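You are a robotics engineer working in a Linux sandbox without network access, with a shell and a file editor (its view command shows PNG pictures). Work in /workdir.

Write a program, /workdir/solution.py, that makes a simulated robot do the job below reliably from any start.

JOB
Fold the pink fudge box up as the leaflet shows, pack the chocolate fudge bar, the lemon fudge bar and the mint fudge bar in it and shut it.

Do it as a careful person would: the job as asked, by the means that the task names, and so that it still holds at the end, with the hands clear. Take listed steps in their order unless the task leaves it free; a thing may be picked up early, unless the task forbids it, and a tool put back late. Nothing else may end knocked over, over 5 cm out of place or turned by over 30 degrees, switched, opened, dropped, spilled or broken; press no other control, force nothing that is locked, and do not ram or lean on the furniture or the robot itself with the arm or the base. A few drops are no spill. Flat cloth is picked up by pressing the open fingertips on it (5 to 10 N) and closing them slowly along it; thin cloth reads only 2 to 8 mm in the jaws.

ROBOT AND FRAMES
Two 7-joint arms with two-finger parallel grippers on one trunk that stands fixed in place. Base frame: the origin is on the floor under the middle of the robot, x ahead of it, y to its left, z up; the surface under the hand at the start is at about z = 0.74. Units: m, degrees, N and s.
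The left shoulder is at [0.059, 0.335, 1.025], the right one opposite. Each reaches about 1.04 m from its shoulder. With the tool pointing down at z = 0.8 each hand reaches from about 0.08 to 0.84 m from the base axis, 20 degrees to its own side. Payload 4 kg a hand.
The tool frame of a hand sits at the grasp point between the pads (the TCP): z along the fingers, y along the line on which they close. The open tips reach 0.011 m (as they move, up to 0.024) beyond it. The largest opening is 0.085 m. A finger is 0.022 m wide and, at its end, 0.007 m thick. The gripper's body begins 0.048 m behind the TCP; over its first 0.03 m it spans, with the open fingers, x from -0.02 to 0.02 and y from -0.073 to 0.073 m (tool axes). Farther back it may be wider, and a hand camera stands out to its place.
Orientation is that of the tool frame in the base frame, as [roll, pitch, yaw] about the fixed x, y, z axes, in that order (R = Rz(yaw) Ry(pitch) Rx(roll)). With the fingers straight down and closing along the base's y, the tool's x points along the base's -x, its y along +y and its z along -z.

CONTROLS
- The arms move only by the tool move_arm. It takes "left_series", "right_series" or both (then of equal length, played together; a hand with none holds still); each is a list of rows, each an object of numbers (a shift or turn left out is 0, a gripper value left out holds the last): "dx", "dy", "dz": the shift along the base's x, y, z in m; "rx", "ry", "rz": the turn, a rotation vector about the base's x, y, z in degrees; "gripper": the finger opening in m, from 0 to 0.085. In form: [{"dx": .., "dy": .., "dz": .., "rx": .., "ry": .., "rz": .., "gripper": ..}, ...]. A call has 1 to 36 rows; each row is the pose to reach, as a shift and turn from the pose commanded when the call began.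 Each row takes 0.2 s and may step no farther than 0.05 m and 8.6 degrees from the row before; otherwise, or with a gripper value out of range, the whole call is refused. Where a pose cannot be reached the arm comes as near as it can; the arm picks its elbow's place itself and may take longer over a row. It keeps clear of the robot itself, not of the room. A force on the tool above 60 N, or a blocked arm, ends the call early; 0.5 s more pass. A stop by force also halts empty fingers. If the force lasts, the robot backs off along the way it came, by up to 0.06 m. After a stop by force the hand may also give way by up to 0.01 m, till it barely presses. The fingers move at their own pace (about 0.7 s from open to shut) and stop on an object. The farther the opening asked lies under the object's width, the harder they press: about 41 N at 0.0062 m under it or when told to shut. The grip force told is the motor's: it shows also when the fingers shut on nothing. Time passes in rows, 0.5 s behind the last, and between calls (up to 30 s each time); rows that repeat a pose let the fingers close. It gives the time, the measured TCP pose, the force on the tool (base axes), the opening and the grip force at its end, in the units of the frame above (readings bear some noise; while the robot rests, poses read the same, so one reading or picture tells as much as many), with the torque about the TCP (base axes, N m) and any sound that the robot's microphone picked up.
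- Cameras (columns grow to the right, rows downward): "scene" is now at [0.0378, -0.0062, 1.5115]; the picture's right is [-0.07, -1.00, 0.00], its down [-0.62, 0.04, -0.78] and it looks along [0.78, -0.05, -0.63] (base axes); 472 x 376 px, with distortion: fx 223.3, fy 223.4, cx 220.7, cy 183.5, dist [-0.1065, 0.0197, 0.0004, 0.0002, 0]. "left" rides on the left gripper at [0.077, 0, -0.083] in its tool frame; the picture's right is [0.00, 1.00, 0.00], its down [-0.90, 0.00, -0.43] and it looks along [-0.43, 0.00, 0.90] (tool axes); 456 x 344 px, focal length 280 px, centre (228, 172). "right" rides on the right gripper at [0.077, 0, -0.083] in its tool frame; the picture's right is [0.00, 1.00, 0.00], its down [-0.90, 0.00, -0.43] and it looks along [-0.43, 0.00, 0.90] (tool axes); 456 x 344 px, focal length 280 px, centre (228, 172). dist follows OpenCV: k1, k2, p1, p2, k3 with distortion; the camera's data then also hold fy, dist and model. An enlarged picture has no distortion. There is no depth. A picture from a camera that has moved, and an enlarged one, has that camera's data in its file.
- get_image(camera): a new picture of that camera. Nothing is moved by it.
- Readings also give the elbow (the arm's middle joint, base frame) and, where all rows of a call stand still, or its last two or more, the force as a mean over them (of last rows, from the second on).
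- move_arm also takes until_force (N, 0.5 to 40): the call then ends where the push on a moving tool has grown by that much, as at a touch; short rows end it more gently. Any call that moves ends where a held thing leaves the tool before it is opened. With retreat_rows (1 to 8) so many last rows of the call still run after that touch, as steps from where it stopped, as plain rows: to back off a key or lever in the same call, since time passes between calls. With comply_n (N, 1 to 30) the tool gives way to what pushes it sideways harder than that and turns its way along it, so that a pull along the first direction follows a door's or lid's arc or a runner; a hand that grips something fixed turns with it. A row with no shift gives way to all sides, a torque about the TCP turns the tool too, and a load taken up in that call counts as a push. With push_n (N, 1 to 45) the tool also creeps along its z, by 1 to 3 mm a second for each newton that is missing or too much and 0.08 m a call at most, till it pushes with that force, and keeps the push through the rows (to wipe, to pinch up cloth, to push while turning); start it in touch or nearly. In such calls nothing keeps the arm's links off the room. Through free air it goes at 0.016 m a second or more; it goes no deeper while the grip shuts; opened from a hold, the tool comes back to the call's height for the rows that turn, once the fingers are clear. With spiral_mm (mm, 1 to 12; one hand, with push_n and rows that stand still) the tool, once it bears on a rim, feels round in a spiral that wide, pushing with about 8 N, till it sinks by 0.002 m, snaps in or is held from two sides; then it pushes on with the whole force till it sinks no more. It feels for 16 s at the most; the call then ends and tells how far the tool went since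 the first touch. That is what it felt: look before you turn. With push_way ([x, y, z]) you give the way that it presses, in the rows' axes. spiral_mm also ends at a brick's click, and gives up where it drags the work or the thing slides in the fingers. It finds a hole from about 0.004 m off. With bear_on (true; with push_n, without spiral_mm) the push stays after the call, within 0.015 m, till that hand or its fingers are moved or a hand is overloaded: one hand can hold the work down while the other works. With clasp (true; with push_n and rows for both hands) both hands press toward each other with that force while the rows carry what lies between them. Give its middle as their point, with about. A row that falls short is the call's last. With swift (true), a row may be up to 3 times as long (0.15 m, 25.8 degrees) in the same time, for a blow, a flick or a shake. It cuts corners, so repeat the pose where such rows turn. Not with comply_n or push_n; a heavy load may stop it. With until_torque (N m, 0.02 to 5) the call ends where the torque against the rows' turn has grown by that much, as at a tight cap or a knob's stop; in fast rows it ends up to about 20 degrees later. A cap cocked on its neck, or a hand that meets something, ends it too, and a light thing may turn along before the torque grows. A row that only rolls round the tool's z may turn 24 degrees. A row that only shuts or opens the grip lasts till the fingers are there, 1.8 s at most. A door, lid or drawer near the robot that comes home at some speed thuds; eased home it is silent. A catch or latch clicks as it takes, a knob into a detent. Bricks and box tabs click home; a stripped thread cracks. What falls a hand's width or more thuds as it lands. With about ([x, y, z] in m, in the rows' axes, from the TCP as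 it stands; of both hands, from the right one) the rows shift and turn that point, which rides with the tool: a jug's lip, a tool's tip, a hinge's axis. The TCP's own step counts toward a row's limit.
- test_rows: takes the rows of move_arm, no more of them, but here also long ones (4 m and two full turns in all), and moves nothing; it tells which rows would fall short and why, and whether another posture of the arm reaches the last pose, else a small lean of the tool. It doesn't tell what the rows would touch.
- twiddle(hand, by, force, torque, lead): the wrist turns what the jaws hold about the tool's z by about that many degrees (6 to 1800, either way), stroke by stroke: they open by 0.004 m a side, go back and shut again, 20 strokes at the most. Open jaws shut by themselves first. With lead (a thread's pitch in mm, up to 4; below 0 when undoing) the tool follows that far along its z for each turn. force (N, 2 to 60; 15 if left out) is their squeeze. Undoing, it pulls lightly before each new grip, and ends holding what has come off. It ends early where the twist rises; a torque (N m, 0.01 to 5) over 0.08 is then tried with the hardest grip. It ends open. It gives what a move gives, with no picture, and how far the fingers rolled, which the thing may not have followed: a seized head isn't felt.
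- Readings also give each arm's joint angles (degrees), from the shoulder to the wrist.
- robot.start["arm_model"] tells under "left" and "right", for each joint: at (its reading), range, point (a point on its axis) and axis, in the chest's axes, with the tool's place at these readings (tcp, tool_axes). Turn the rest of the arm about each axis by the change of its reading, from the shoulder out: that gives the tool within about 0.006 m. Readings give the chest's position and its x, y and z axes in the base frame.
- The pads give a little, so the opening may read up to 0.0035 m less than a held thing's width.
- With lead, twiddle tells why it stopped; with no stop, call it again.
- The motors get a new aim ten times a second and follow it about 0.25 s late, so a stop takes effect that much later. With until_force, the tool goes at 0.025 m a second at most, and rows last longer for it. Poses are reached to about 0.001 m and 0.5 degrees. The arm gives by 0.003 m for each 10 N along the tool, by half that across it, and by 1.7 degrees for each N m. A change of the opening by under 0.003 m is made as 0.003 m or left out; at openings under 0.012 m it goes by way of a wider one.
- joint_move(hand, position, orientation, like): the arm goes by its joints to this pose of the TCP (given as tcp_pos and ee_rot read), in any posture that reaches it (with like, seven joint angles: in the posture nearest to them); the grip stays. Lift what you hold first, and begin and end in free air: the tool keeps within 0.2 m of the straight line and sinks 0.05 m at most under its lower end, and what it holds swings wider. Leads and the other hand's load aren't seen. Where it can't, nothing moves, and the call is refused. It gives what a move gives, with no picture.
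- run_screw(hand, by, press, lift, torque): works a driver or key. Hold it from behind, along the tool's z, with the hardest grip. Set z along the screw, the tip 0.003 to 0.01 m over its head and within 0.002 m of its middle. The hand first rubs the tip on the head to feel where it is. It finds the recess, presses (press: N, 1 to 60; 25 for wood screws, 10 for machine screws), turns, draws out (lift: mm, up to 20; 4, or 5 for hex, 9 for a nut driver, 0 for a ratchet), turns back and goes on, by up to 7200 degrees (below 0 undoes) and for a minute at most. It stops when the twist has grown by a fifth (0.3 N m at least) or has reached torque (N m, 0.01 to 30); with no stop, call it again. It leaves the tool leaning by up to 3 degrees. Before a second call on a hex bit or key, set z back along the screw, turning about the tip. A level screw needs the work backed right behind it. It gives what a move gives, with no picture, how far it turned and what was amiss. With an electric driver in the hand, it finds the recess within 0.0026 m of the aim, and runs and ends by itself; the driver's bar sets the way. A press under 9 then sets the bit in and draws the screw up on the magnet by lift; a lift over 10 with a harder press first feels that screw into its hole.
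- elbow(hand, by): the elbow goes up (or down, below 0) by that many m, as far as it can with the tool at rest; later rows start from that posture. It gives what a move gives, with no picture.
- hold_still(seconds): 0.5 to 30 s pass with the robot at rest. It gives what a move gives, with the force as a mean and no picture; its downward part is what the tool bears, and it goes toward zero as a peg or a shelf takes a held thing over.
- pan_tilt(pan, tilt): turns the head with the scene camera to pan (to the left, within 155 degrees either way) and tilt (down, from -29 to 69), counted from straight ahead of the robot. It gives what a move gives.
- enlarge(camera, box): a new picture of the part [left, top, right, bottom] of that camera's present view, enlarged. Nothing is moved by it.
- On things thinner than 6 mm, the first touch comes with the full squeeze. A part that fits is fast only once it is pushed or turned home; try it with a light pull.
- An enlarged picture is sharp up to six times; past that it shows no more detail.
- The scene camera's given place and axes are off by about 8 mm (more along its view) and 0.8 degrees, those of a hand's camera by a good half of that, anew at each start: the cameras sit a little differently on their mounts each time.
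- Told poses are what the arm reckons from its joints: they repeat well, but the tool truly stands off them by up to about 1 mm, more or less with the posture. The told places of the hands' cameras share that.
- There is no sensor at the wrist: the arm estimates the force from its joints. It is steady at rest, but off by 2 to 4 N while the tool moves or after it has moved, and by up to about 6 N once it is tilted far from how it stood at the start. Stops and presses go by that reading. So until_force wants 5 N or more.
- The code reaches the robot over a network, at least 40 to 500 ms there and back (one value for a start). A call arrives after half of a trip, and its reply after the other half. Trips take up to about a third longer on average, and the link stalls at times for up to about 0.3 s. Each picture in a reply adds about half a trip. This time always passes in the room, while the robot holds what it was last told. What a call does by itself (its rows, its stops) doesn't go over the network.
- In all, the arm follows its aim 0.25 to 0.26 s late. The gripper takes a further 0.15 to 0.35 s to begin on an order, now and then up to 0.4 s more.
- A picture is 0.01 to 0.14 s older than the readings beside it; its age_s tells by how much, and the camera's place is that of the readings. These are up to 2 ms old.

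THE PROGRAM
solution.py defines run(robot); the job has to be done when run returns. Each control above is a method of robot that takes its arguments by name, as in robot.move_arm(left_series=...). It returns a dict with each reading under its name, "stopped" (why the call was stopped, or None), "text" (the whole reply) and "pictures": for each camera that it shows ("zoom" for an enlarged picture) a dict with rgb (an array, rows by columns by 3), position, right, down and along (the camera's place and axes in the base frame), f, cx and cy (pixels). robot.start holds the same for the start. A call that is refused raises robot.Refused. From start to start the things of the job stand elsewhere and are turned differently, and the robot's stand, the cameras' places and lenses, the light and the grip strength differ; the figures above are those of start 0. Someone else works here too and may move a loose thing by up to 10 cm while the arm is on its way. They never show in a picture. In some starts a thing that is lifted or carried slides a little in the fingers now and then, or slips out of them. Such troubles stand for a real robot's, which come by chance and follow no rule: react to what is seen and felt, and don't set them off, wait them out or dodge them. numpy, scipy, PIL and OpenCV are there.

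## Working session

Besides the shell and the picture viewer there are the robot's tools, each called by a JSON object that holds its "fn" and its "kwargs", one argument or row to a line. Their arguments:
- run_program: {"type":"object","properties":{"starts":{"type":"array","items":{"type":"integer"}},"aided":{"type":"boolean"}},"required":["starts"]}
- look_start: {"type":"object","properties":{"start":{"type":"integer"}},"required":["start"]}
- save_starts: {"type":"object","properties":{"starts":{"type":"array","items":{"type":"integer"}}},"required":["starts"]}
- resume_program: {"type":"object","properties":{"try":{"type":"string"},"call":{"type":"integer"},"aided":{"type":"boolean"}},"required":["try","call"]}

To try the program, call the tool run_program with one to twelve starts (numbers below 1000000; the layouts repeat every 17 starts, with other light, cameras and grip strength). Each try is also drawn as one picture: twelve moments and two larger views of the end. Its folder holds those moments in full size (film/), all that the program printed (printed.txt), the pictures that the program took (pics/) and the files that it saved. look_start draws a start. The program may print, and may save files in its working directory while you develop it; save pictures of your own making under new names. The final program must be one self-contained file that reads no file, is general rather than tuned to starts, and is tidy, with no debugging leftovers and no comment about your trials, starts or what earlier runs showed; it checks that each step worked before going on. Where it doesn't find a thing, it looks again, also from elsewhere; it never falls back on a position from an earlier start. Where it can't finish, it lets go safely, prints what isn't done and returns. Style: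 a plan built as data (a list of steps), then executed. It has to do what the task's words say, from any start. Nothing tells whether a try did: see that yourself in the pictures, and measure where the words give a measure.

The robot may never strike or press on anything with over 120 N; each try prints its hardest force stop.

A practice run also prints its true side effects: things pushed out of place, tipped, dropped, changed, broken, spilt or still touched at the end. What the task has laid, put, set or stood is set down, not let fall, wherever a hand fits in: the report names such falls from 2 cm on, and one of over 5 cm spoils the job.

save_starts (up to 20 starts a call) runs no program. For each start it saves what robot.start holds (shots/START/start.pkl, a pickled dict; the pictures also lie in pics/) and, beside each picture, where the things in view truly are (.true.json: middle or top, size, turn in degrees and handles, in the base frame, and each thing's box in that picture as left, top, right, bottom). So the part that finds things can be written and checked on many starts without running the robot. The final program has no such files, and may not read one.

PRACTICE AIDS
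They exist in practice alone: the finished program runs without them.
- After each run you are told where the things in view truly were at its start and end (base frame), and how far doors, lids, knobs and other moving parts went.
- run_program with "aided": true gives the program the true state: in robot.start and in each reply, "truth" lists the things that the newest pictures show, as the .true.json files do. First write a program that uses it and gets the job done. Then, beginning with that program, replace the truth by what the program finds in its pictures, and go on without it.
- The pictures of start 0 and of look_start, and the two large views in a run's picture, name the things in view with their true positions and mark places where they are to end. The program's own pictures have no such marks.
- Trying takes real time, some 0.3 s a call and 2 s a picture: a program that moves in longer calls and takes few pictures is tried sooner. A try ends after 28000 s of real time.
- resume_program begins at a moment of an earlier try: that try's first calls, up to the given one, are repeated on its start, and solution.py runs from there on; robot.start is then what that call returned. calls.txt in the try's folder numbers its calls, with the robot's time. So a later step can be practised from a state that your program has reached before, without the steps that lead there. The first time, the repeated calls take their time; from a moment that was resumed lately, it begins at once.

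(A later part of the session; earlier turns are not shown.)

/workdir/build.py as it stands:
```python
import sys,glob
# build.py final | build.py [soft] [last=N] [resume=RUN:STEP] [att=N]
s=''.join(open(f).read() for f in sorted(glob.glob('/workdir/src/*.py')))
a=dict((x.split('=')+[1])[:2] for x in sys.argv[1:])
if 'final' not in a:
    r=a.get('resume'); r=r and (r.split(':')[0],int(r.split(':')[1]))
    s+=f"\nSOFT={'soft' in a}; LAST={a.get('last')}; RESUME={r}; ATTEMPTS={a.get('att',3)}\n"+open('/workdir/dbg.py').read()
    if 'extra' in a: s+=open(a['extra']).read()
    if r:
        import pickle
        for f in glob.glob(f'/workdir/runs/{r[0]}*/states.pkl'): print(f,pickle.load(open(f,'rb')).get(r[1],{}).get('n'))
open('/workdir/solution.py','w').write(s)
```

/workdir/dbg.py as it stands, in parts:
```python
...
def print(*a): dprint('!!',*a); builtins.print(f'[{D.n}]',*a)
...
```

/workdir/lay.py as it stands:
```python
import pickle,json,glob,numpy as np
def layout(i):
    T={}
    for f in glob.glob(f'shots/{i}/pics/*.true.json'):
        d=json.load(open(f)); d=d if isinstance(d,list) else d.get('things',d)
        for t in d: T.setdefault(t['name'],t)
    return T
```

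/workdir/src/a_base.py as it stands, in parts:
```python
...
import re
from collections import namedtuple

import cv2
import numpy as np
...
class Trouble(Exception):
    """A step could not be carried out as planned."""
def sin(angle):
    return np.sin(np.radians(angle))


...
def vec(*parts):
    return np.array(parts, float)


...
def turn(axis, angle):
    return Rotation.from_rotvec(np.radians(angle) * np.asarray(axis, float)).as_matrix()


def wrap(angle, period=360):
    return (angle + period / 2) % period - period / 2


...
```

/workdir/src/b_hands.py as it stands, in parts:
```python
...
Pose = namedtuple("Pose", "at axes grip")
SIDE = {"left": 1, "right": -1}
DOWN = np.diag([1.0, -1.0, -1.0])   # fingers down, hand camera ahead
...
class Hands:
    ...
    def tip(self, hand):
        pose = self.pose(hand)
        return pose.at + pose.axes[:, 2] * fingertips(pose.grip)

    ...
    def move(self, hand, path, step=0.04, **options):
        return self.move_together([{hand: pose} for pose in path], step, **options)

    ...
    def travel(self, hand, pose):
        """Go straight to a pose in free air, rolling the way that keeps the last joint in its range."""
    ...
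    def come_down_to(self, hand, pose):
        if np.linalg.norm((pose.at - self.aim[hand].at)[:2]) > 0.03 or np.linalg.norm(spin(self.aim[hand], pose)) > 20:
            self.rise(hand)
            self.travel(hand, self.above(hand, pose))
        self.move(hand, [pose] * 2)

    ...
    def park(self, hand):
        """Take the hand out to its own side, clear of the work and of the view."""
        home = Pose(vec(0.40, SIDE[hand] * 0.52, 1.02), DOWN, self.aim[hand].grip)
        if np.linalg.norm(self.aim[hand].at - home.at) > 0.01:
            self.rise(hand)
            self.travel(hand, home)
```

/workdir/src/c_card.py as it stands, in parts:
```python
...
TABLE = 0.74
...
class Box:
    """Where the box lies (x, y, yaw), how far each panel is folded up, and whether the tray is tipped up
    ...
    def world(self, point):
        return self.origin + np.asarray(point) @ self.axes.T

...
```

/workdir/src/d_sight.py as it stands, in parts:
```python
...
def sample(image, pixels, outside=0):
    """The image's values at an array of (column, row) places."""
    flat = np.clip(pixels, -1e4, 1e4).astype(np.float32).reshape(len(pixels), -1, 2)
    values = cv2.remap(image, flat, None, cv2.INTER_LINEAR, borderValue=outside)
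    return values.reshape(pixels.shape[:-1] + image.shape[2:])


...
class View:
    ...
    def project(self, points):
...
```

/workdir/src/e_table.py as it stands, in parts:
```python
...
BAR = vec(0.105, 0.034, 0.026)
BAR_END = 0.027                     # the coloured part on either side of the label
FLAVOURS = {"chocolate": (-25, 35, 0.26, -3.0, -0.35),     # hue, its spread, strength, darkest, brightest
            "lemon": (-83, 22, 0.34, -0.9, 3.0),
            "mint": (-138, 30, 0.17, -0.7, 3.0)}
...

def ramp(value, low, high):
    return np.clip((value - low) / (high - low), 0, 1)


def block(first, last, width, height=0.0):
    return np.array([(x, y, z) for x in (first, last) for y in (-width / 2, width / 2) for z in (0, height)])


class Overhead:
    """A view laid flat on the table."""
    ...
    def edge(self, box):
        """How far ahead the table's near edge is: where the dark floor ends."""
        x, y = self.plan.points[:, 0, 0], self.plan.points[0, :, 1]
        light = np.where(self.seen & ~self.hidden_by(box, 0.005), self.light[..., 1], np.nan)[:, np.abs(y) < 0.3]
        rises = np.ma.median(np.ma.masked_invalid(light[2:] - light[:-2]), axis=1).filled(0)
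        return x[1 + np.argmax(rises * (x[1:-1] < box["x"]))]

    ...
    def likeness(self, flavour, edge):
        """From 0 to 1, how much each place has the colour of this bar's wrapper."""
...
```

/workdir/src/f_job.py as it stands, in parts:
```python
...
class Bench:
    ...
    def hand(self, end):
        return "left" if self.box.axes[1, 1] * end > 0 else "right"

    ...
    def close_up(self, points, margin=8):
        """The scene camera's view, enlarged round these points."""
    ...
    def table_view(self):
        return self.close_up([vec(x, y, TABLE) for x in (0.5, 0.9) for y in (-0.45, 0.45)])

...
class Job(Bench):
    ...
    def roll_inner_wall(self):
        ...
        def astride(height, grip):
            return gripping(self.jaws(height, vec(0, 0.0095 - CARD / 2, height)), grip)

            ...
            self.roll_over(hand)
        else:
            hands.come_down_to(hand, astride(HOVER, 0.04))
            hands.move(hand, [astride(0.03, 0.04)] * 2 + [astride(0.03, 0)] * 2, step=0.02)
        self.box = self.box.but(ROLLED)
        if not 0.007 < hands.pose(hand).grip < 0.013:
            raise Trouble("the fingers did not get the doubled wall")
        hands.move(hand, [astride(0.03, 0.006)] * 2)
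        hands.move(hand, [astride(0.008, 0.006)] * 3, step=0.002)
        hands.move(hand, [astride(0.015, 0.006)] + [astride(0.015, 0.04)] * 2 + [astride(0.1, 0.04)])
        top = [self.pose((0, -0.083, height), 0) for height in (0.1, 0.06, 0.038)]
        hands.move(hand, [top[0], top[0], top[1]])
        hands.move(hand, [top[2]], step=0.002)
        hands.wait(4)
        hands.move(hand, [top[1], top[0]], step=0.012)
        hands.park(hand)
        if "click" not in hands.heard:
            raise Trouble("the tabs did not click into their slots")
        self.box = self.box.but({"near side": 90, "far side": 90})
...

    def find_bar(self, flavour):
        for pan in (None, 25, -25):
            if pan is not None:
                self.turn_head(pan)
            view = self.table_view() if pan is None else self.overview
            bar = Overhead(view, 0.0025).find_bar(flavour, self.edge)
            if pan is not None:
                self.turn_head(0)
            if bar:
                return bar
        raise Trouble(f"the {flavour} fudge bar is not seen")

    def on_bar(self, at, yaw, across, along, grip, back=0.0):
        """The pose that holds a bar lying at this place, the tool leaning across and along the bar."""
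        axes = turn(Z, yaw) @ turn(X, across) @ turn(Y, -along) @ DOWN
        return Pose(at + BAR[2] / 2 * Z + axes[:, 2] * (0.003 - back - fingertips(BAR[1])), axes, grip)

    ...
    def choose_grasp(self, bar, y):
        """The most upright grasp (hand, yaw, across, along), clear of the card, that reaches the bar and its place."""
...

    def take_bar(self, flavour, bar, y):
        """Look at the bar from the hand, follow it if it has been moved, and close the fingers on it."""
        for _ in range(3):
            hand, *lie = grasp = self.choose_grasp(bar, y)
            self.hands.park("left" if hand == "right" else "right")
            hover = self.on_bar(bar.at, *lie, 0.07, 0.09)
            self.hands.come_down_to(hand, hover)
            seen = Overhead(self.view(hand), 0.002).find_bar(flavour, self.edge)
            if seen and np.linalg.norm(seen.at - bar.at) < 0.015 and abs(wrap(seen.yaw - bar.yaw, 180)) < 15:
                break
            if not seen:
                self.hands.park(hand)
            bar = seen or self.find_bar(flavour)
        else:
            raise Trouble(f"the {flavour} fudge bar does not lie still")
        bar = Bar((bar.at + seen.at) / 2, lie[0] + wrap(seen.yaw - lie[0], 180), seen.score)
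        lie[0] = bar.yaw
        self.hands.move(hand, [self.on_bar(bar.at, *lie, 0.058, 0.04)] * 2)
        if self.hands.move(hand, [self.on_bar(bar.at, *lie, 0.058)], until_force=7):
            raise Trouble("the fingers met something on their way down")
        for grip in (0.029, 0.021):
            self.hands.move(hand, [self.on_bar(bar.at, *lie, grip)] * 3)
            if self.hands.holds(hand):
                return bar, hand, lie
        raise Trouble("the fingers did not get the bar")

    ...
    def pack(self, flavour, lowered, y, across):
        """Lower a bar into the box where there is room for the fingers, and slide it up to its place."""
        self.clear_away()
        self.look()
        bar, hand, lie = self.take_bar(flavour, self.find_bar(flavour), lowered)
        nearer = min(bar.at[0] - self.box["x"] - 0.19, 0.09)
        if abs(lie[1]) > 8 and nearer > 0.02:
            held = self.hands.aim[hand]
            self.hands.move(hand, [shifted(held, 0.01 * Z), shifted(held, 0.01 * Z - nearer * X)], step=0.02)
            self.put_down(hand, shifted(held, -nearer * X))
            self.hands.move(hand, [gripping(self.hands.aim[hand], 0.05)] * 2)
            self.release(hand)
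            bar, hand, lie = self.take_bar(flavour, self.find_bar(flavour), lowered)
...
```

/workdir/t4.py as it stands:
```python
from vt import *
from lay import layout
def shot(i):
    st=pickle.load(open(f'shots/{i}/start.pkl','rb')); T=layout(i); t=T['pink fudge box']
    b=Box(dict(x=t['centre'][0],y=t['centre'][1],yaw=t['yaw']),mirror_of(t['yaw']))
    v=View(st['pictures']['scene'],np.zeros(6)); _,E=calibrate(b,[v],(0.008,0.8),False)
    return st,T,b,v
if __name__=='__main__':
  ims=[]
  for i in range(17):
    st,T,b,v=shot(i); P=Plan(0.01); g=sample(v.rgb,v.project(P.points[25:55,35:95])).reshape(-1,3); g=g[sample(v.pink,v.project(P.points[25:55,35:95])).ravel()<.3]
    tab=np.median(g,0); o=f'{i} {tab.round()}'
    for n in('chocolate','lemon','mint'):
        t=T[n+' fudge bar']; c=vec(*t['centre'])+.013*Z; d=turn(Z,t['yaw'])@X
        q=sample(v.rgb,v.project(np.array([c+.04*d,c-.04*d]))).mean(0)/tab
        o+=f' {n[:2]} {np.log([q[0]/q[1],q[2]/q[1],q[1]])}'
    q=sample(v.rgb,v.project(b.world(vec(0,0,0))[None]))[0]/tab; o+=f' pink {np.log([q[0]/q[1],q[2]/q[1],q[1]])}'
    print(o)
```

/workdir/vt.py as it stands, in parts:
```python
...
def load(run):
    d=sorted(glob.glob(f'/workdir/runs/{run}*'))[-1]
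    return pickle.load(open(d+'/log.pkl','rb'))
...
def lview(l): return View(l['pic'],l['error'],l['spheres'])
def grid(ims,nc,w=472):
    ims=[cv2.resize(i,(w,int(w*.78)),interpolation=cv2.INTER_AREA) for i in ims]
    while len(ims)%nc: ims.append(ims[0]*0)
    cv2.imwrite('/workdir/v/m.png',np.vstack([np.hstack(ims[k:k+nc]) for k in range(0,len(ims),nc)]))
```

```bash
cd /workdir && cat vt.py; cat t7.py | head -40
```

```text
import pickle,sys,time,glob
exec(''.join(open(f).read() for f in sorted(glob.glob('/workdir/src/[a-g]_*.py'))))
np.set_printoptions(precision=2,suppress=True,linewidth=200,legacy="1.25")
def overlay(v,box,sc=2):
    im=cv2.resize(v.picture['rgb'][:,:,::-1]*(0.6+0.4*v.clear[...,None]),None,fx=sc,fy=sc,interpolation=cv2.INTER_CUBIC).clip(0,255).astype(np.uint8)
    ch,px,n=v.borders(box); su=v.support(box)[1]
    for p,s in zip(px,su): cv2.circle(im,tuple(int(round(k*16)) for k in ((p+.5)*sc-.5)),20,(255,0,0) if s>.5 else (0,255,255),-1,shift=4)
    return im
def own(reading,h):
    R=Rotation.from_euler('xyz',reading[h+'_ee_rot'],degrees=True).as_matrix(); p=vec(*reading[h+'_tcp_pos'])
    return [(p+R@vec(0,y,z),r) for y,z,r in((0,.015,.018),(0,0,.02),(0,-.02,.024),(.04,-.035,.025),(-.04,-.035,.025))]
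def mirror_of(yaw): return 1 if cos(yaw)<0 else -1
def survey(log):
    v=View(log[0]['pic'],np.zeros(6))
    b=v.search(Box(dict(x=.55,y=0,yaw=0),1),np.arange(0,360,5)); b=Box(b.values,mirror_of(b['yaw'])); b=v.fit(b)
    V={h:[View(l['pic'],np.zeros(6),own(l['reading'],h)) for l in log if l['cam']==h] for h in SIDE}
    return b,V
def load(run):
    d=sorted(glob.glob(f'/workdir/runs/{run}*'))[-1]
    return pickle.load(open(d+'/log.pkl','rb'))
def tbox(l,base=None):
    m=l['box'][1]; near='right' if m==1 else 'left'; v=dict(l['box'][0]); t=l['T']['pink fudge box']
    for n,q in l['T'].items():
        if 'now' in q and n.startswith('pink fudge box '): v[n[15:].replace('lid wing','wing').replace('lid flap','flap').replace(near,'near').replace('left','far').replace('right','far')]=q['now']
    v.update(x=t['centre'][0],y=t['centre'][1],yaw=v['yaw']+wrap(t['yaw']-v['yaw'])); return Box(v,m)
def lview(l): return View(l['pic'],l['error'],l['spheres'])
def grid(ims,nc,w=472):
    ims=[cv2.resize(i,(w,int(w*.78)),interpolation=cv2.INTER_AREA) for i in ims]
    while len(ims)%nc: ims.append(ims[0]*0)
    cv2.imwrite('/workdir/v/m.png',np.vstack([np.hstack(ims[k:k+nc]) for k in range(0,len(ims),nc)]))
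from t4 import *
class R: pass
ims=[]
for i in range(17):
    st,T,b,v=shot(i); r=R(); r.start=st; H=Hands(r)
    v2=View(v.picture,np.zeros(6),H.spheres()); v2.eye,v2.axes=v.eye,v.axes
    t0=time.time(); o=Overhead(v2,0.005); e=o.edge(b); c=o.clutter(b,e); t1=time.time()
    s=f'{i} edge {e:.3f}'
    o2=Overhead(v2,0.0025)
    for n in FLAVOURS:
        t=T[n+' fudge bar']; q=o2.find_bar(n,e)
        s+=f' | {n[:2]} '+('None' if q is None else f"{((q.at-t['centre'])[:2]*1000).round()} {wrap(q.yaw-t['yaw'],180):.0f} s{q.score:.2f}")
    print(s,round(t1-t0,1),round(time.time()-t1,1))
    im=(np.exp(o.light)-8)*(0.5+0.5*o.seen[...,None]); im[c]=0.4*im[c]+[150,0,0]; im[int((e-.25)/.005),::3]=[0,0,255]
    ims.append(cv2.resize(im[::-1,::-1,::-1].clip(0,255).astype(np.uint8),None,fx=1.5,fy=1.5))
ims+=[ims[0]*0]*3
cv2.imwrite('v/m.png',np.vstack([np.hstack(ims[k:k+4]) for k in range(0,20,4)]))
```

```bash
cd /workdir && cat > t9.py <<'EOF'
from vt import *
ims=[]
for run,n in (('057_start0',250),('057_start7',245),('057_start12',253)):
    l=[l for l in load(run) if l['n']==n][0]; v=lview(l)
    ims.append((v.picture['rgb'][:,:,::-1]*(0.6+0.4*v.clear[...,None])).astype(np.uint8))
    o=Overhead(v,0.002); like=o.likeness('chocolate',l['edge'])
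    im=((np.exp(o.light)-8)*(0.5+0.5*o.seen[...,None])); im[...,1]+=150*like
    ims.append(im[::-1,::-1,::-1].clip(0,255).astype(np.uint8)[:260,90:420])
grid(ims[0::2]+ims[1::2],3)
EOF
python3 t9.py
```

```text
(no output)
```

View /workdir/v/m.png

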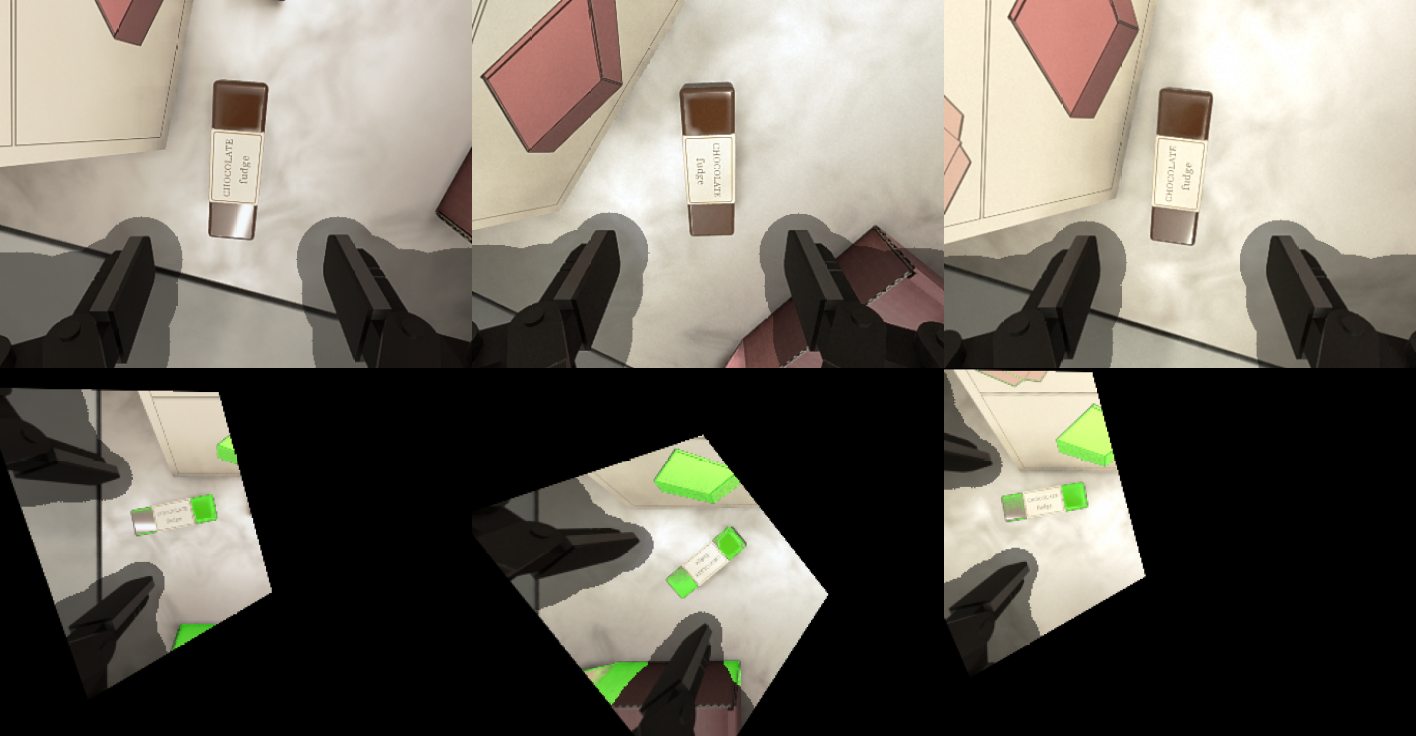

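```bash
cd /workdir && cat t4.py | head -20; cat > t9.py <<'EOF'
from vt import *
ims=[]
for run,n in (('057_start0',247),('057_start7',242),('057_start12',250)):
    l=[l for l in load(run) if l['n']==n][0]; v=lview(l)
    ims.append(v.picture['rgb'][:,:,::-1].copy())
L=[l for l in load('051') if 'pack' in l['step']]
print([(l['n'],l['pic']['rgb'].shape[1],round(l['pic']['f'])) for l in L])
for l in L[-3:]: ims.append(l['pic']['rgb'][:,:,::-1].copy())
grid(ims,3)
EOF
python3 t9.py; ls shots
```

```text
from vt import *
from lay import layout
def shot(i):
    st=pickle.load(open(f'shots/{i}/start.pkl','rb')); T=layout(i); t=T['pink fudge box']
    b=Box(dict(x=t['centre'][0],y=t['centre'][1],yaw=t['yaw']),mirror_of(t['yaw']))
    v=View(st['pictures']['scene'],np.zeros(6)); _,E=calibrate(b,[v],(0.008,0.8),False)
    return st,T,b,v
if __name__=='__main__':
  ims=[]
  for i in range(17):
    st,T,b,v=shot(i); P=Plan(0.01); g=sample(v.rgb,v.project(P.points[25:55,35:95])).reshape(-1,3); g=g[sample(v.pink,v.project(P.points[25:55,35:95])).ravel()<.3]
    tab=np.median(g,0); o=f'{i} {tab.round()}'
    for n in('chocolate','lemon','mint'):
        t=T[n+' fudge bar']; c=vec(*t['centre'])+.013*Z; d=turn(Z,t['yaw'])@X
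        q=sample(v.rgb,v.project(np.array([c+.04*d,c-.04*d]))).mean(0)/tab
        o+=f' {n[:2]} {np.log([q[0]/q[1],q[2]/q[1],q[1]])}'
    q=sample(v.rgb,v.project(b.world(vec(0,0,0))[None]))[0]/tab; o+=f' pink {np.log([q[0]/q[1],q[2]/q[1],q[1]])}'
    print(o)
[(242, 472, 898), (243, 472, 419), (246, 456, 280), (252, 472, 895), (259, 472, 895), (260, 472, 419), (261, 472, 895), (262, 472, 419), (265, 456, 280), (275, 472, 419), (278, 456, 280), (284, 472, 895), (291, 472, 895), (292, 472, 419), (293, 472, 895), (294, 472, 419), (297, 456, 280), (307, 472, 419), (310, 456, 280), (316, 472, 895), (323, 472, 888), (324, 472, 419)]
0
1
10
11
12
13
14
15
16
2
3
4
5
6
7
8
9
```

View /workdir/v/m.png

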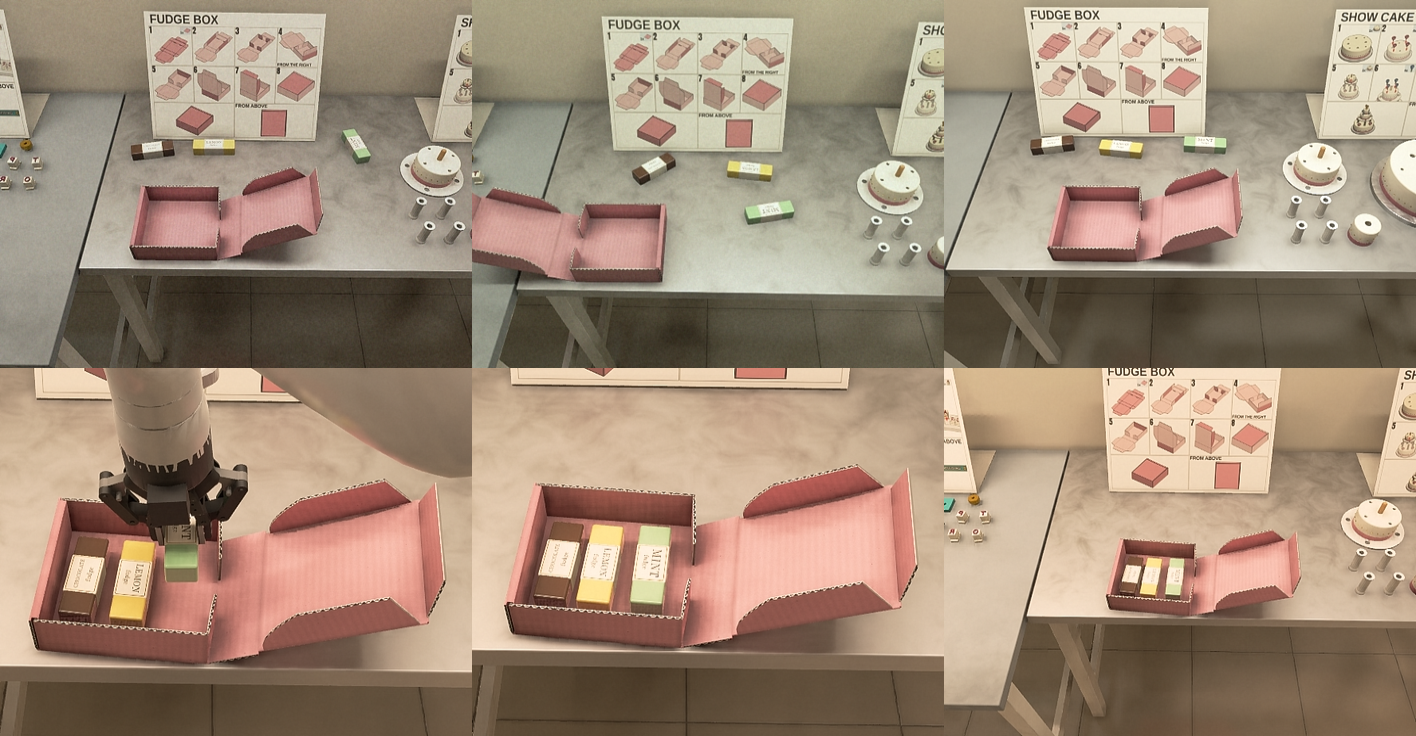

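```bash
cd /workdir && cat > t9.py <<'EOF'
from t4 import *
def stats(v,T,b,edge,tag):
    o=Overhead(v,0.005); table=o.seen&(o.plan.points[...,0]>edge); bare=table&(o.pink<.25)&(np.abs(o.plan.points[...,0]-edge-.19)<.18)
    med=np.median(o.light[bare],axis=0); s=tag
    def hs(q):
        r,g,bl=np.log(q+8)-med; return f'{np.degrees(np.arctan2(bl-g,r-g)):.0f}/{np.hypot(r-g,bl-g):.2f}/{g:.1f}'
    for n in FLAVOURS:
        t=T[n+' fudge bar']; c=vec(*t['centre'])+.013*Z; d=turn(Z,t['yaw'])@X; s+=' |'+n[:2]
        for k in((.04,-.04,0.018) if n[0]=='c' else (.04,)):
            P=np.array([c+(k+a)*d+np.cross(d,Z)*w for a in(-.004,0,.004) for w in(-.005,0,.005)])
            px=v.project(P); s+=' '+hs(sample(v.rgb,px).mean(0))
            if n[0]=='c' and k==.04: s+=f' p{sample(v.pink,px).mean():.2f}'
    for p in((0,.0,0.003),(0.083,0,.025)):
        px=v.project(b.world([p])); s+=' |card '+hs(sample(v.rgb,px)[0])+f' p{sample(v.pink,px)[0]:.2f}'
    print(s)
for i in range(0,17,2):
    st,T,b,v=shot(i); stats(v,T,b,Overhead(v,.005).edge(b),str(i))
for run,n in (('057_start0',247),('057_start7',242),('057_start12',250),('051',243),('051',260),('051',324),('051',323)):
    l=[l for l in load(run) if l['n']==n][0]; stats(lview(l),l['T'],Box(*l['box']),l['edge'],run)
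EOF
python3 t9.py
```

```text
0 |ch -39/0.25/-0.6 p0.39 -35/0.27/-1.2 146/0.02/0.3 |le -85/0.41/0.3 |mi -45/0.06/-0.7 |card 16/0.19/0.1 p1.32 |card 9/0.21/0.0 p1.37
2 |ch -34/0.27/-0.6 p0.28 -40/0.32/-0.7 -63/0.02/0.4 |le -80/0.55/0.3 |mi -134/0.29/0.3 |card 12/0.29/0.1 p1.07 |card 11/0.28/0.1 p1.01
4 |ch -31/0.28/-0.7 p0.41 -33/0.26/-0.7 129/0.04/0.3 |le -89/0.38/0.2 |mi -134/0.22/0.2 |card 22/0.18/0.1 p1.11 |card 14/0.19/0.1 p1.11
6 |ch -38/0.30/-0.7 p0.24 -37/0.30/-0.7 -39/0.02/0.4 |le -82/0.56/0.3 |mi -129/0.28/0.3 |card 12/0.28/0.1 p1.06 |card 10/0.29/0.0 p1.03
8 |ch -31/0.24/-0.6 p0.38 -37/0.25/-0.7 -60/0.01/0.3 |le -83/0.48/0.3 |mi -130/0.23/-0.2 |card 14/0.25/0.0 p1.09 |card 10/0.27/-0.1 p1.09
10 |ch -34/0.26/-0.7 p0.40 -36/0.32/-0.7 76/0.03/0.0 |le -98/0.29/0.2 |mi -139/0.18/0.2 |card 33/0.14/0.1 p0.86 |card 16/0.17/0.0 p1.06
12 |ch -28/0.31/-0.7 p0.57 -35/0.31/-0.7 99/0.05/0.2 |le -88/0.28/0.2 |mi -137/0.15/0.2 |card 29/0.15/0.1 p0.94 |card 19/0.18/0.0 p1.06
14 |ch -36/0.27/-0.7 p0.32 -39/0.29/-0.7 143/0.03/0.4 |le -84/0.46/0.2 |mi -132/0.22/0.3 |card 16/0.23/0.0 p1.49 |card 15/0.24/0.0 p1.54
16 |ch -36/0.29/-0.6 p0.30 -33/0.26/-0.7 -84/0.01/0.4 |le -84/0.45/0.4 |mi -134/0.25/0.3 |card 15/0.26/0.1 p1.64 |card 14/0.27/0.1 p1.64
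057_start0 |ch -26/0.27/-0.6 p0.38 -40/0.34/-0.8 153/0.04/0.3 |le -87/0.45/0.3 |mi -130/0.27/0.2 |card 19/0.22/0.0 p0.99 |card 2/0.39/-1.0 p0.61
057_start7 |ch -38/0.31/-0.7 p0.41 -34/0.29/-0.7 130/0.05/0.3 |le -88/0.46/0.3 |mi -134/0.25/0.3 |card 18/0.23/-0.0 p0.98 |card 6/0.33/-0.9 p0.68
057_start12 |ch -31/0.30/-0.7 p0.43 -40/0.31/-0.8 126/0.05/0.3 |le -88/0.42/0.3 |mi -133/0.25/0.3 |card 19/0.20/0.0 p0.95 |card -1/0.35/-0.9 p0.65
051 |ch -33/0.33/-0.7 p0.46 -32/0.33/-0.7 129/0.09/0.2 |le -93/0.27/0.2 |mi -136/0.18/0.2 |card 33/0.15/0.0 p0.84 |card 5/0.33/-0.8 p0.75
051 |ch -29/0.30/-0.7 p0.49 -26/0.29/-0.7 132/0.09/0.2 |le -93/0.26/0.2 |mi -136/0.18/0.2 |card 13/0.27/-0.2 p1.24 |card 4/0.33/-0.8 p0.78
051 |ch -31/0.29/-0.8 p0.46 -30/0.26/-0.7 134/0.07/0.2 |le -93/0.27/0.2 |mi -141/0.16/0.2 |card 142/0.08/0.2 p-0.15 |card 3/0.34/-0.8 p0.85
051 |ch -29/0.27/-0.7 p0.33 -27/0.25/-0.7 130/0.08/0.2 |le -96/0.24/0.2 |mi -148/0.16/0.2 |card 128/0.12/0.3 p-0.07 |card 7/0.32/-0.8 p0.66
```

```bash
cd /workdir
python3 - <<'EOF'
s=open('src/f_job.py').read()
s=s.replace('''        hands.move(hand, [astride(0.008, 0.006)] * 3, step=0.002)
        hands.move(hand, [astride(0.015, 0.006)] + [astride(0.015, 0.04)] * 2 + [astride(0.1, 0.04)])
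''','''        for height in (0.012, 0.006, 0, -0.006):
            hands.move(hand, [astride(height, 0.006)], step=0.002)
            if "click" in hands.heard or hands.tip(hand)[2] < TABLE + 0.014:
                break
        hands.move(hand, [astride(0.016, 0.006)] + [astride(0.016, 0.04)] * 2 + [astride(0.1, 0.04)])
''')
a=s.index('    def take_bar(self'); b=s.index('        self.hands.move(hand, [self.on_bar(bar.at, *lie, 0.058, 0.04)] * 2)')
s=s[:a]+'''    def take_bar(self, flavour, y):
        """Bring a hand over the bar, follow it if it is moved meanwhile, and close the fingers on it."""
        bar = self.find_bar(flavour)
        for _ in range(3):
            hand, *lie = self.choose_grasp(bar, y)
            self.hands.park("left" if hand == "right" else "right")
            hover = self.on_bar(bar.at, *lie, 0.058, 0.09)
            self.hands.come_down_to(hand, hover)
            seen = Overhead(self.table_view(), 0.0025).find_bar(flavour, self.edge)
            if not lie_alike(seen, bar):
                self.hands.park(hand)
                seen = self.find_bar(flavour)
            if lie_alike(seen, bar):
                break
            bar = seen
        else:
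            raise Trouble(f"the {flavour} fudge bar does not lie still")
        self.hands.come_down_to(hand, hover)
'''+s[b:]
s=s.replace("self.take_bar(flavour, self.find_bar(flavour), lowered)","self.take_bar(flavour, lowered)")
open('src/f_job.py','w').write(s)
s=open('src/e_table.py').read()
s=s.replace('"chocolate": (-25, 35, 0.26','"chocolate": (-40, 26, 0.26')
s=s.replace('''

def ramp(''','''

def lie_alike(bar, other):
    return bar is not None and np.linalg.norm(bar.at - other.at) < 0.007 and abs(wrap(bar.yaw - other.yaw, 180)) < 12


def ramp(''')
open('src/e_table.py','w').write(s)
EOF
cat > t9.py <<'EOF'
from t4 import *
def stats(v,T,edge,tag):
    o=Overhead(v,0.0025); s=tag
    for n in FLAVOURS:
        t=T[n+' fudge bar']; q=o.find_bar(n,edge)
        s+=f' | {n[:2]} '+('None' if q is None else f"{((q.at-t['centre'])[:2]*1000).round()} {wrap(q.yaw-t['yaw'],180):.0f} s{q.score:.2f}")
    print(s)
for i in range(0,17,1):
    st,T,b,v=shot(i); stats(v,T,Overhead(v,.005).edge(b),str(i))
for run,n in (('057_start0',247),('057_start7',242),('057_start12',250),('051',243),('051',260),('051',292),('051',324),('051',323)):
    l=[l for l in load(run) if l['n']==n][0]; stats(lview(l),l['T'],l['edge'],run)
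EOF
python3 t9.py;  python3 build.py att=2 resume=057:15
```

```text
0 | ch [7. 6.] -14 s0.96 | le [5. 1.] 3 s1.00 | mi None
1 | ch [0. 4.] 9 s0.93 | le [4. 3.] 1 s1.00 | mi [5. 1.] 0 s1.00
2 | ch [-1.  1.] 1 s0.98 | le [3. 1.] -1 s1.00 | mi [ 4. -0.] -0 s1.00
3 | ch [4. 0.] 12 s0.91 | le None | mi None
4 | ch [-2. -1.] 10 s0.90 | le [3. 0.] 1 s1.00 | mi [3. 0.] 2 s1.00
5 | ch [4. 5.] 6 s0.99 | le [6. 1.] -3 s0.74 | mi [6. 0.] 2 s1.00
6 | ch [1. 0.] 8 s0.97 | le [3. 0.] -1 s1.00 | mi None
7 | ch [1. 1.] 0 s0.93 | le [3. 3.] 0 s1.00 | mi [4. 1.] 0 s0.99
8 | ch [2. 2.] 9 s0.86 | le [5. 1.] -1 s1.00 | mi None
9 | ch [-1.  1.] 8 s0.95 | le [1. 0.] 0 s1.00 | mi [ 1. -0.] 0 s1.00
10 | ch [-1. -0.] -1 s0.96 | le [4. 4.] 0 s0.88 | mi [4. 4.] 0 s1.00
11 | ch [-4.  1.] 7 s0.81 | le [3. 1.] 0 s1.00 | mi [6. 1.] 2 s0.77
12 | ch [-3.  0.] 4 s0.95 | le [1. 2.] 2 s0.98 | mi [2. 2.] 2 s0.99
13 | ch [-4. -0.] -2 s0.96 | le [3. 1.] -0 s1.00 | mi [3. 1.] 1 s1.00
14 | ch [-0. -2.] 5 s0.95 | le [ 4. -1.] -1 s1.00 | mi [-2. -0.] 4 s1.00
15 | ch [ 4. -0.] 8 s0.95 | le [ 4. -1.] 1 s1.00 | mi [ 1. -0.] 0 s1.00
16 | ch [-1.  1.] 1 s0.97 | le [2. 0.] 2 s1.00 | mi [1. 2.] 2 s1.00
057_start0 | ch [0. 1.] 2 s0.97 | le [1. 0.] -1 s1.00 | mi [1. 3.] -0 s1.00
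057_start7 | ch [2. 1.] -2 s0.96 | le [3. 2.] -0 s1.00 | mi [3. 1.] -1 s1.00
057_start12 | ch [ 1. -2.] 6 s0.98 | le [ 2. -0.] 1 s1.00 | mi [ 2. -1.] 0 s1.00
051 | ch [ 2. -3.] -2 s0.97 | le [ 1. -3.] -3 s0.95 | mi [ 1. -1.] -0 s1.00
051 | ch [ 7. -1.] 5 s0.90 | le [ 0. -3.] -3 s0.96 | mi [ 0. -2.] -1 s1.00
051 | ch [ 7. -3.] 2 s0.93 | le [17. -1.] 2 s0.96 | mi [ 1. -2.] -0 s1.00
051 | ch [ 8. -6.] 1 s0.91 | le [ 9. -0.] 2 s0.95 | mi [13. -1.] 4 s0.88
051 | ch [ 7. -4.] 4 s0.94 | le [10. -1.] 1 s0.94 | mi [12. -1.] 3 s0.90
/workdir/runs/057_start7/states.pkl 236
/workdir/runs/057_start0/states.pkl 241
/workdir/runs/057_start12/states.pkl 244
```

```bash
cd /workdir && python3 - <<'EOF'
s=open('src/f_job.py').read()
a=s.index('    def find_bar(self'); b=s.index('    def on_bar(self')
s=s[:a]+'''    def look_closely(self, flavour, bar):
        """The bar as a close-up of the place where it lay shows it, or None."""
        return Overhead(self.close_up(bar.at + block(-0.09, 0.09, 0.18)), 0.002).find_bar(flavour, self.edge)

    def view_from_above(self, hand):
        self.hands.travel(hand, Pose(vec(self.edge + 0.18, 0.2 * SIDE[hand], 1.0), turn(Y, -30) @ DOWN, 0))
        view = self.view(hand)
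        self.hands.park(hand)
        return view

    def find_bar(self, flavour):
        """Look for a bar with the scene camera and, if it is not seen from there, from each hand."""
        views = [self.table_view, lambda: self.view("scene")] + [partial(self.view_from_above, hand) for hand in SIDE]
        for view in views:
            bar = Overhead(view(), 0.0025).find_bar(flavour, self.edge)
            if bar:
                seen = self.look_closely(flavour, bar)
                return seen if lie_alike(seen, bar, 0.02) else bar
        raise Trouble(f"the {flavour} fudge bar is not seen")

'''+s[b:]
s=s.replace('''            seen = Overhead(self.table_view(), 0.0025).find_bar(flavour, self.edge)
            if not lie_alike(seen, bar):
                self.hands.park(hand)
                seen = self.find_bar(flavour)
            if lie_alike(seen, bar):''','''            seen = self.look_closely(flavour, bar)
            if not lie_alike(seen, bar, 0.007):
                self.hands.park(hand)
                seen = self.find_bar(flavour)
            if lie_alike(seen, bar, 0.007):''')
open('src/f_job.py','w').write(s)
s=open('src/e_table.py').read()
s=s.replace('''def lie_alike(bar, other):
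    return bar is not None and np.linalg.norm(bar.at - other.at) < 0.007 and abs(wrap(bar.yaw - other.yaw, 180)) < 12''','''def lie_alike(bar, other, within):
    """Whether both ends of the bar lie within about this distance of the other's."""
    return bar is not None and max(np.linalg.norm(bar.at - other.at), abs(sin(bar.yaw - other.yaw)) * BAR[0] / 2) < within''')
open('src/e_table.py','w').write(s)
s=open('src/a_base.py').read()
s=s.replace('from collections import namedtuple\n','from collections import namedtuple\nfrom functools import partial\n')
open('src/a_base.py','w').write(s)
EOF
python3 build.py att=2 resume=057:15
```

```text
/workdir/runs/057_start7/states.pkl 236
/workdir/runs/057_start0/states.pkl 241
/workdir/runs/057_start12/states.pkl 244
```

{"fn": "resume_program", "kwargs": {
  "try": "runs/057_start0",
  "call": 241,
  "aided": true
}}

```text
start 0: the program ran to its end; ended at 775 s after 125 calls; force stops 0; side effects: none; picture: runs/058_start0/film.png
truly, at the start (base frame, m): pink fudge box middle [0.633, 0.13, 0.741], turned 179.0 degrees; chocolate fudge bar middle [0.792, 0.218, 0.753], turned -78.0 degrees; pink fudge box inside top [0.633, 0.128, 0.743], turned 179.0 degrees; lemon fudge bar middle [0.806, 0.066, 0.753], turned -89.0 degrees; mint fudge bar middle [0.816, -0.294, 0.753], turned 15.0 degrees; pink fudge box right lid wing middle [0.531, -0.09, 0.741], turned to 0.0 degrees (shut 90.0, open 0.0); pink fudge box lid flap middle [0.626, -0.192, 0.741], turned to 0.0 degrees (shut 90.0, open 0.0); pink fudge box lid middle [0.628, -0.089, 0.741], turned to 0.0 degrees (shut 90.0, open 0.0); pink fudge box right front ear middle [0.528, 0.245, 0.741], turned to -0.0 degrees (shut 90.0, open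 0.0); pink fudge box right side middle [0.525, 0.132, 0.741], turned to -0.0 degrees (shut 90.0, open 0.0); pink fudge box right back ear middle [0.523, 0.021, 0.741], turned to 0.0 degrees (shut 90.0, open 0.0); pink fudge box front wall middle [0.635, 0.242, 0.741], turned to -0.0 degrees (shut 90.0, open 0.0); cake pillar middle [0.53, -0.395, 0.767], turned -90.0 degrees; pink fudge box wall top middle [0.636, 0.271, 0.741], turned to -0.0 degrees (shut 90.0, open 0.0); cake pillar middle [0.598, -0.395, 0.767], turned -90.0 degrees; pink fudge box inner wall middle [0.636, 0.3, 0.741], turned to -0.0 degrees (shut 90.0, open 0.0)
truly, at the end (base frame, m): pink fudge box middle [0.553, 0.13, 0.741], turned 180.0 degrees; chocolate fudge bar middle [0.555, 0.183, 0.756], turned -2.0 degrees; pink fudge box inside top [0.553, 0.128, 0.743], turned 180.0 degrees; lemon fudge bar middle [0.555, 0.135, 0.756], turned -1.0 degrees; cake pillar middle [0.53, -0.457, 0.767], turned -90.0 degrees; small cake tier middle [0.54, -0.535, 0.764], turned -90.0 degrees; cake pillar middle [0.53, -0.395, 0.767], turned -90.0 degrees; cake pillar middle [0.598, -0.457, 0.767], turned -90.0 degrees; cake pillar middle [0.598, -0.395, 0.767], turned -90.0 degrees; letter o tile middle [0.678, 0.493, 0.753], turned -81.0 degrees; letter r tile middle [0.678, 0.55, 0.753], turned -86.0 degrees; pink fudge box right front ear middle [0.501, 0.214, 0.767], turned to 89.6 degrees (shut 90.0, open 0.0); pink fudge box wall top middle [0.553, 0.213, 0.792], turned to 91.0 degrees (shut 90.0, open 0.0); medium cake tier middle [0.73, -0.47, 0.782], turned -70.0 degrees; pink fudge box front wall middle [0.553, 0.217, 0.767], turned to 89.4 degrees (shut 90.0, open 0.0); pink fudge box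 inner wall middle [0.553, 0.21, 0.767], turned to 88.2 degrees (shut 90.0, open 0.0)
truly, parts that move: pink fudge box right lid wing turns from 90 (shut) to 0 (open) degrees: 0 at the start, 0 to 159.5 on the way, 89.8 at the end; pink fudge box lid flap turns from 90 (shut) to 0 (open) degrees: 0 at the start, 0 to 108.9 on the way, 86.8 at the end; pink fudge box lid turns from 90 (shut) to 0 (open) degrees: 0 at the start, -3.4 to 92.9 on the way, 92.9 at the end; pink fudge box right front ear turns from 90 (shut) to 0 (open) degrees: -0 at the start, -27.9 to 148 on the way, 89.6 at the end; pink fudge box right side turns from 90 (shut) to 0 (open) degrees: -0 at the start, -0 to 146.7 on the way, 90.2 at the end; pink fudge box right back ear turns from 90 (shut) to 0 (open) degrees: 0 at the start, -27.9 to 147.8 on the way, 89.5 at the end; pink fudge box front wall turns from 90 (shut) to 0 (open) degrees: -0 at the start, -0 to 90.6 on the way, 89.4 at the end; pink fudge box wall top turns from 90 (shut) to 0 (open) degrees: -0 at the start, -0 to 97.4 on the way, 91 at the end
[366] finished
[366] t=774 err [ 0.6 -0.6] 0.2 nw=90 flap=87 lid=93 nbe=90 bw=88 fwg=92 fbe=89 nfe=90 iw=88 ns=90 fw=89 wt=91 fs=89 ffe=90 ch[ -2. -53.  16.]/-2/0 le[-2. -5. 16.]/-1/0 mi[ 2. 47. 16.]/0/0
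```

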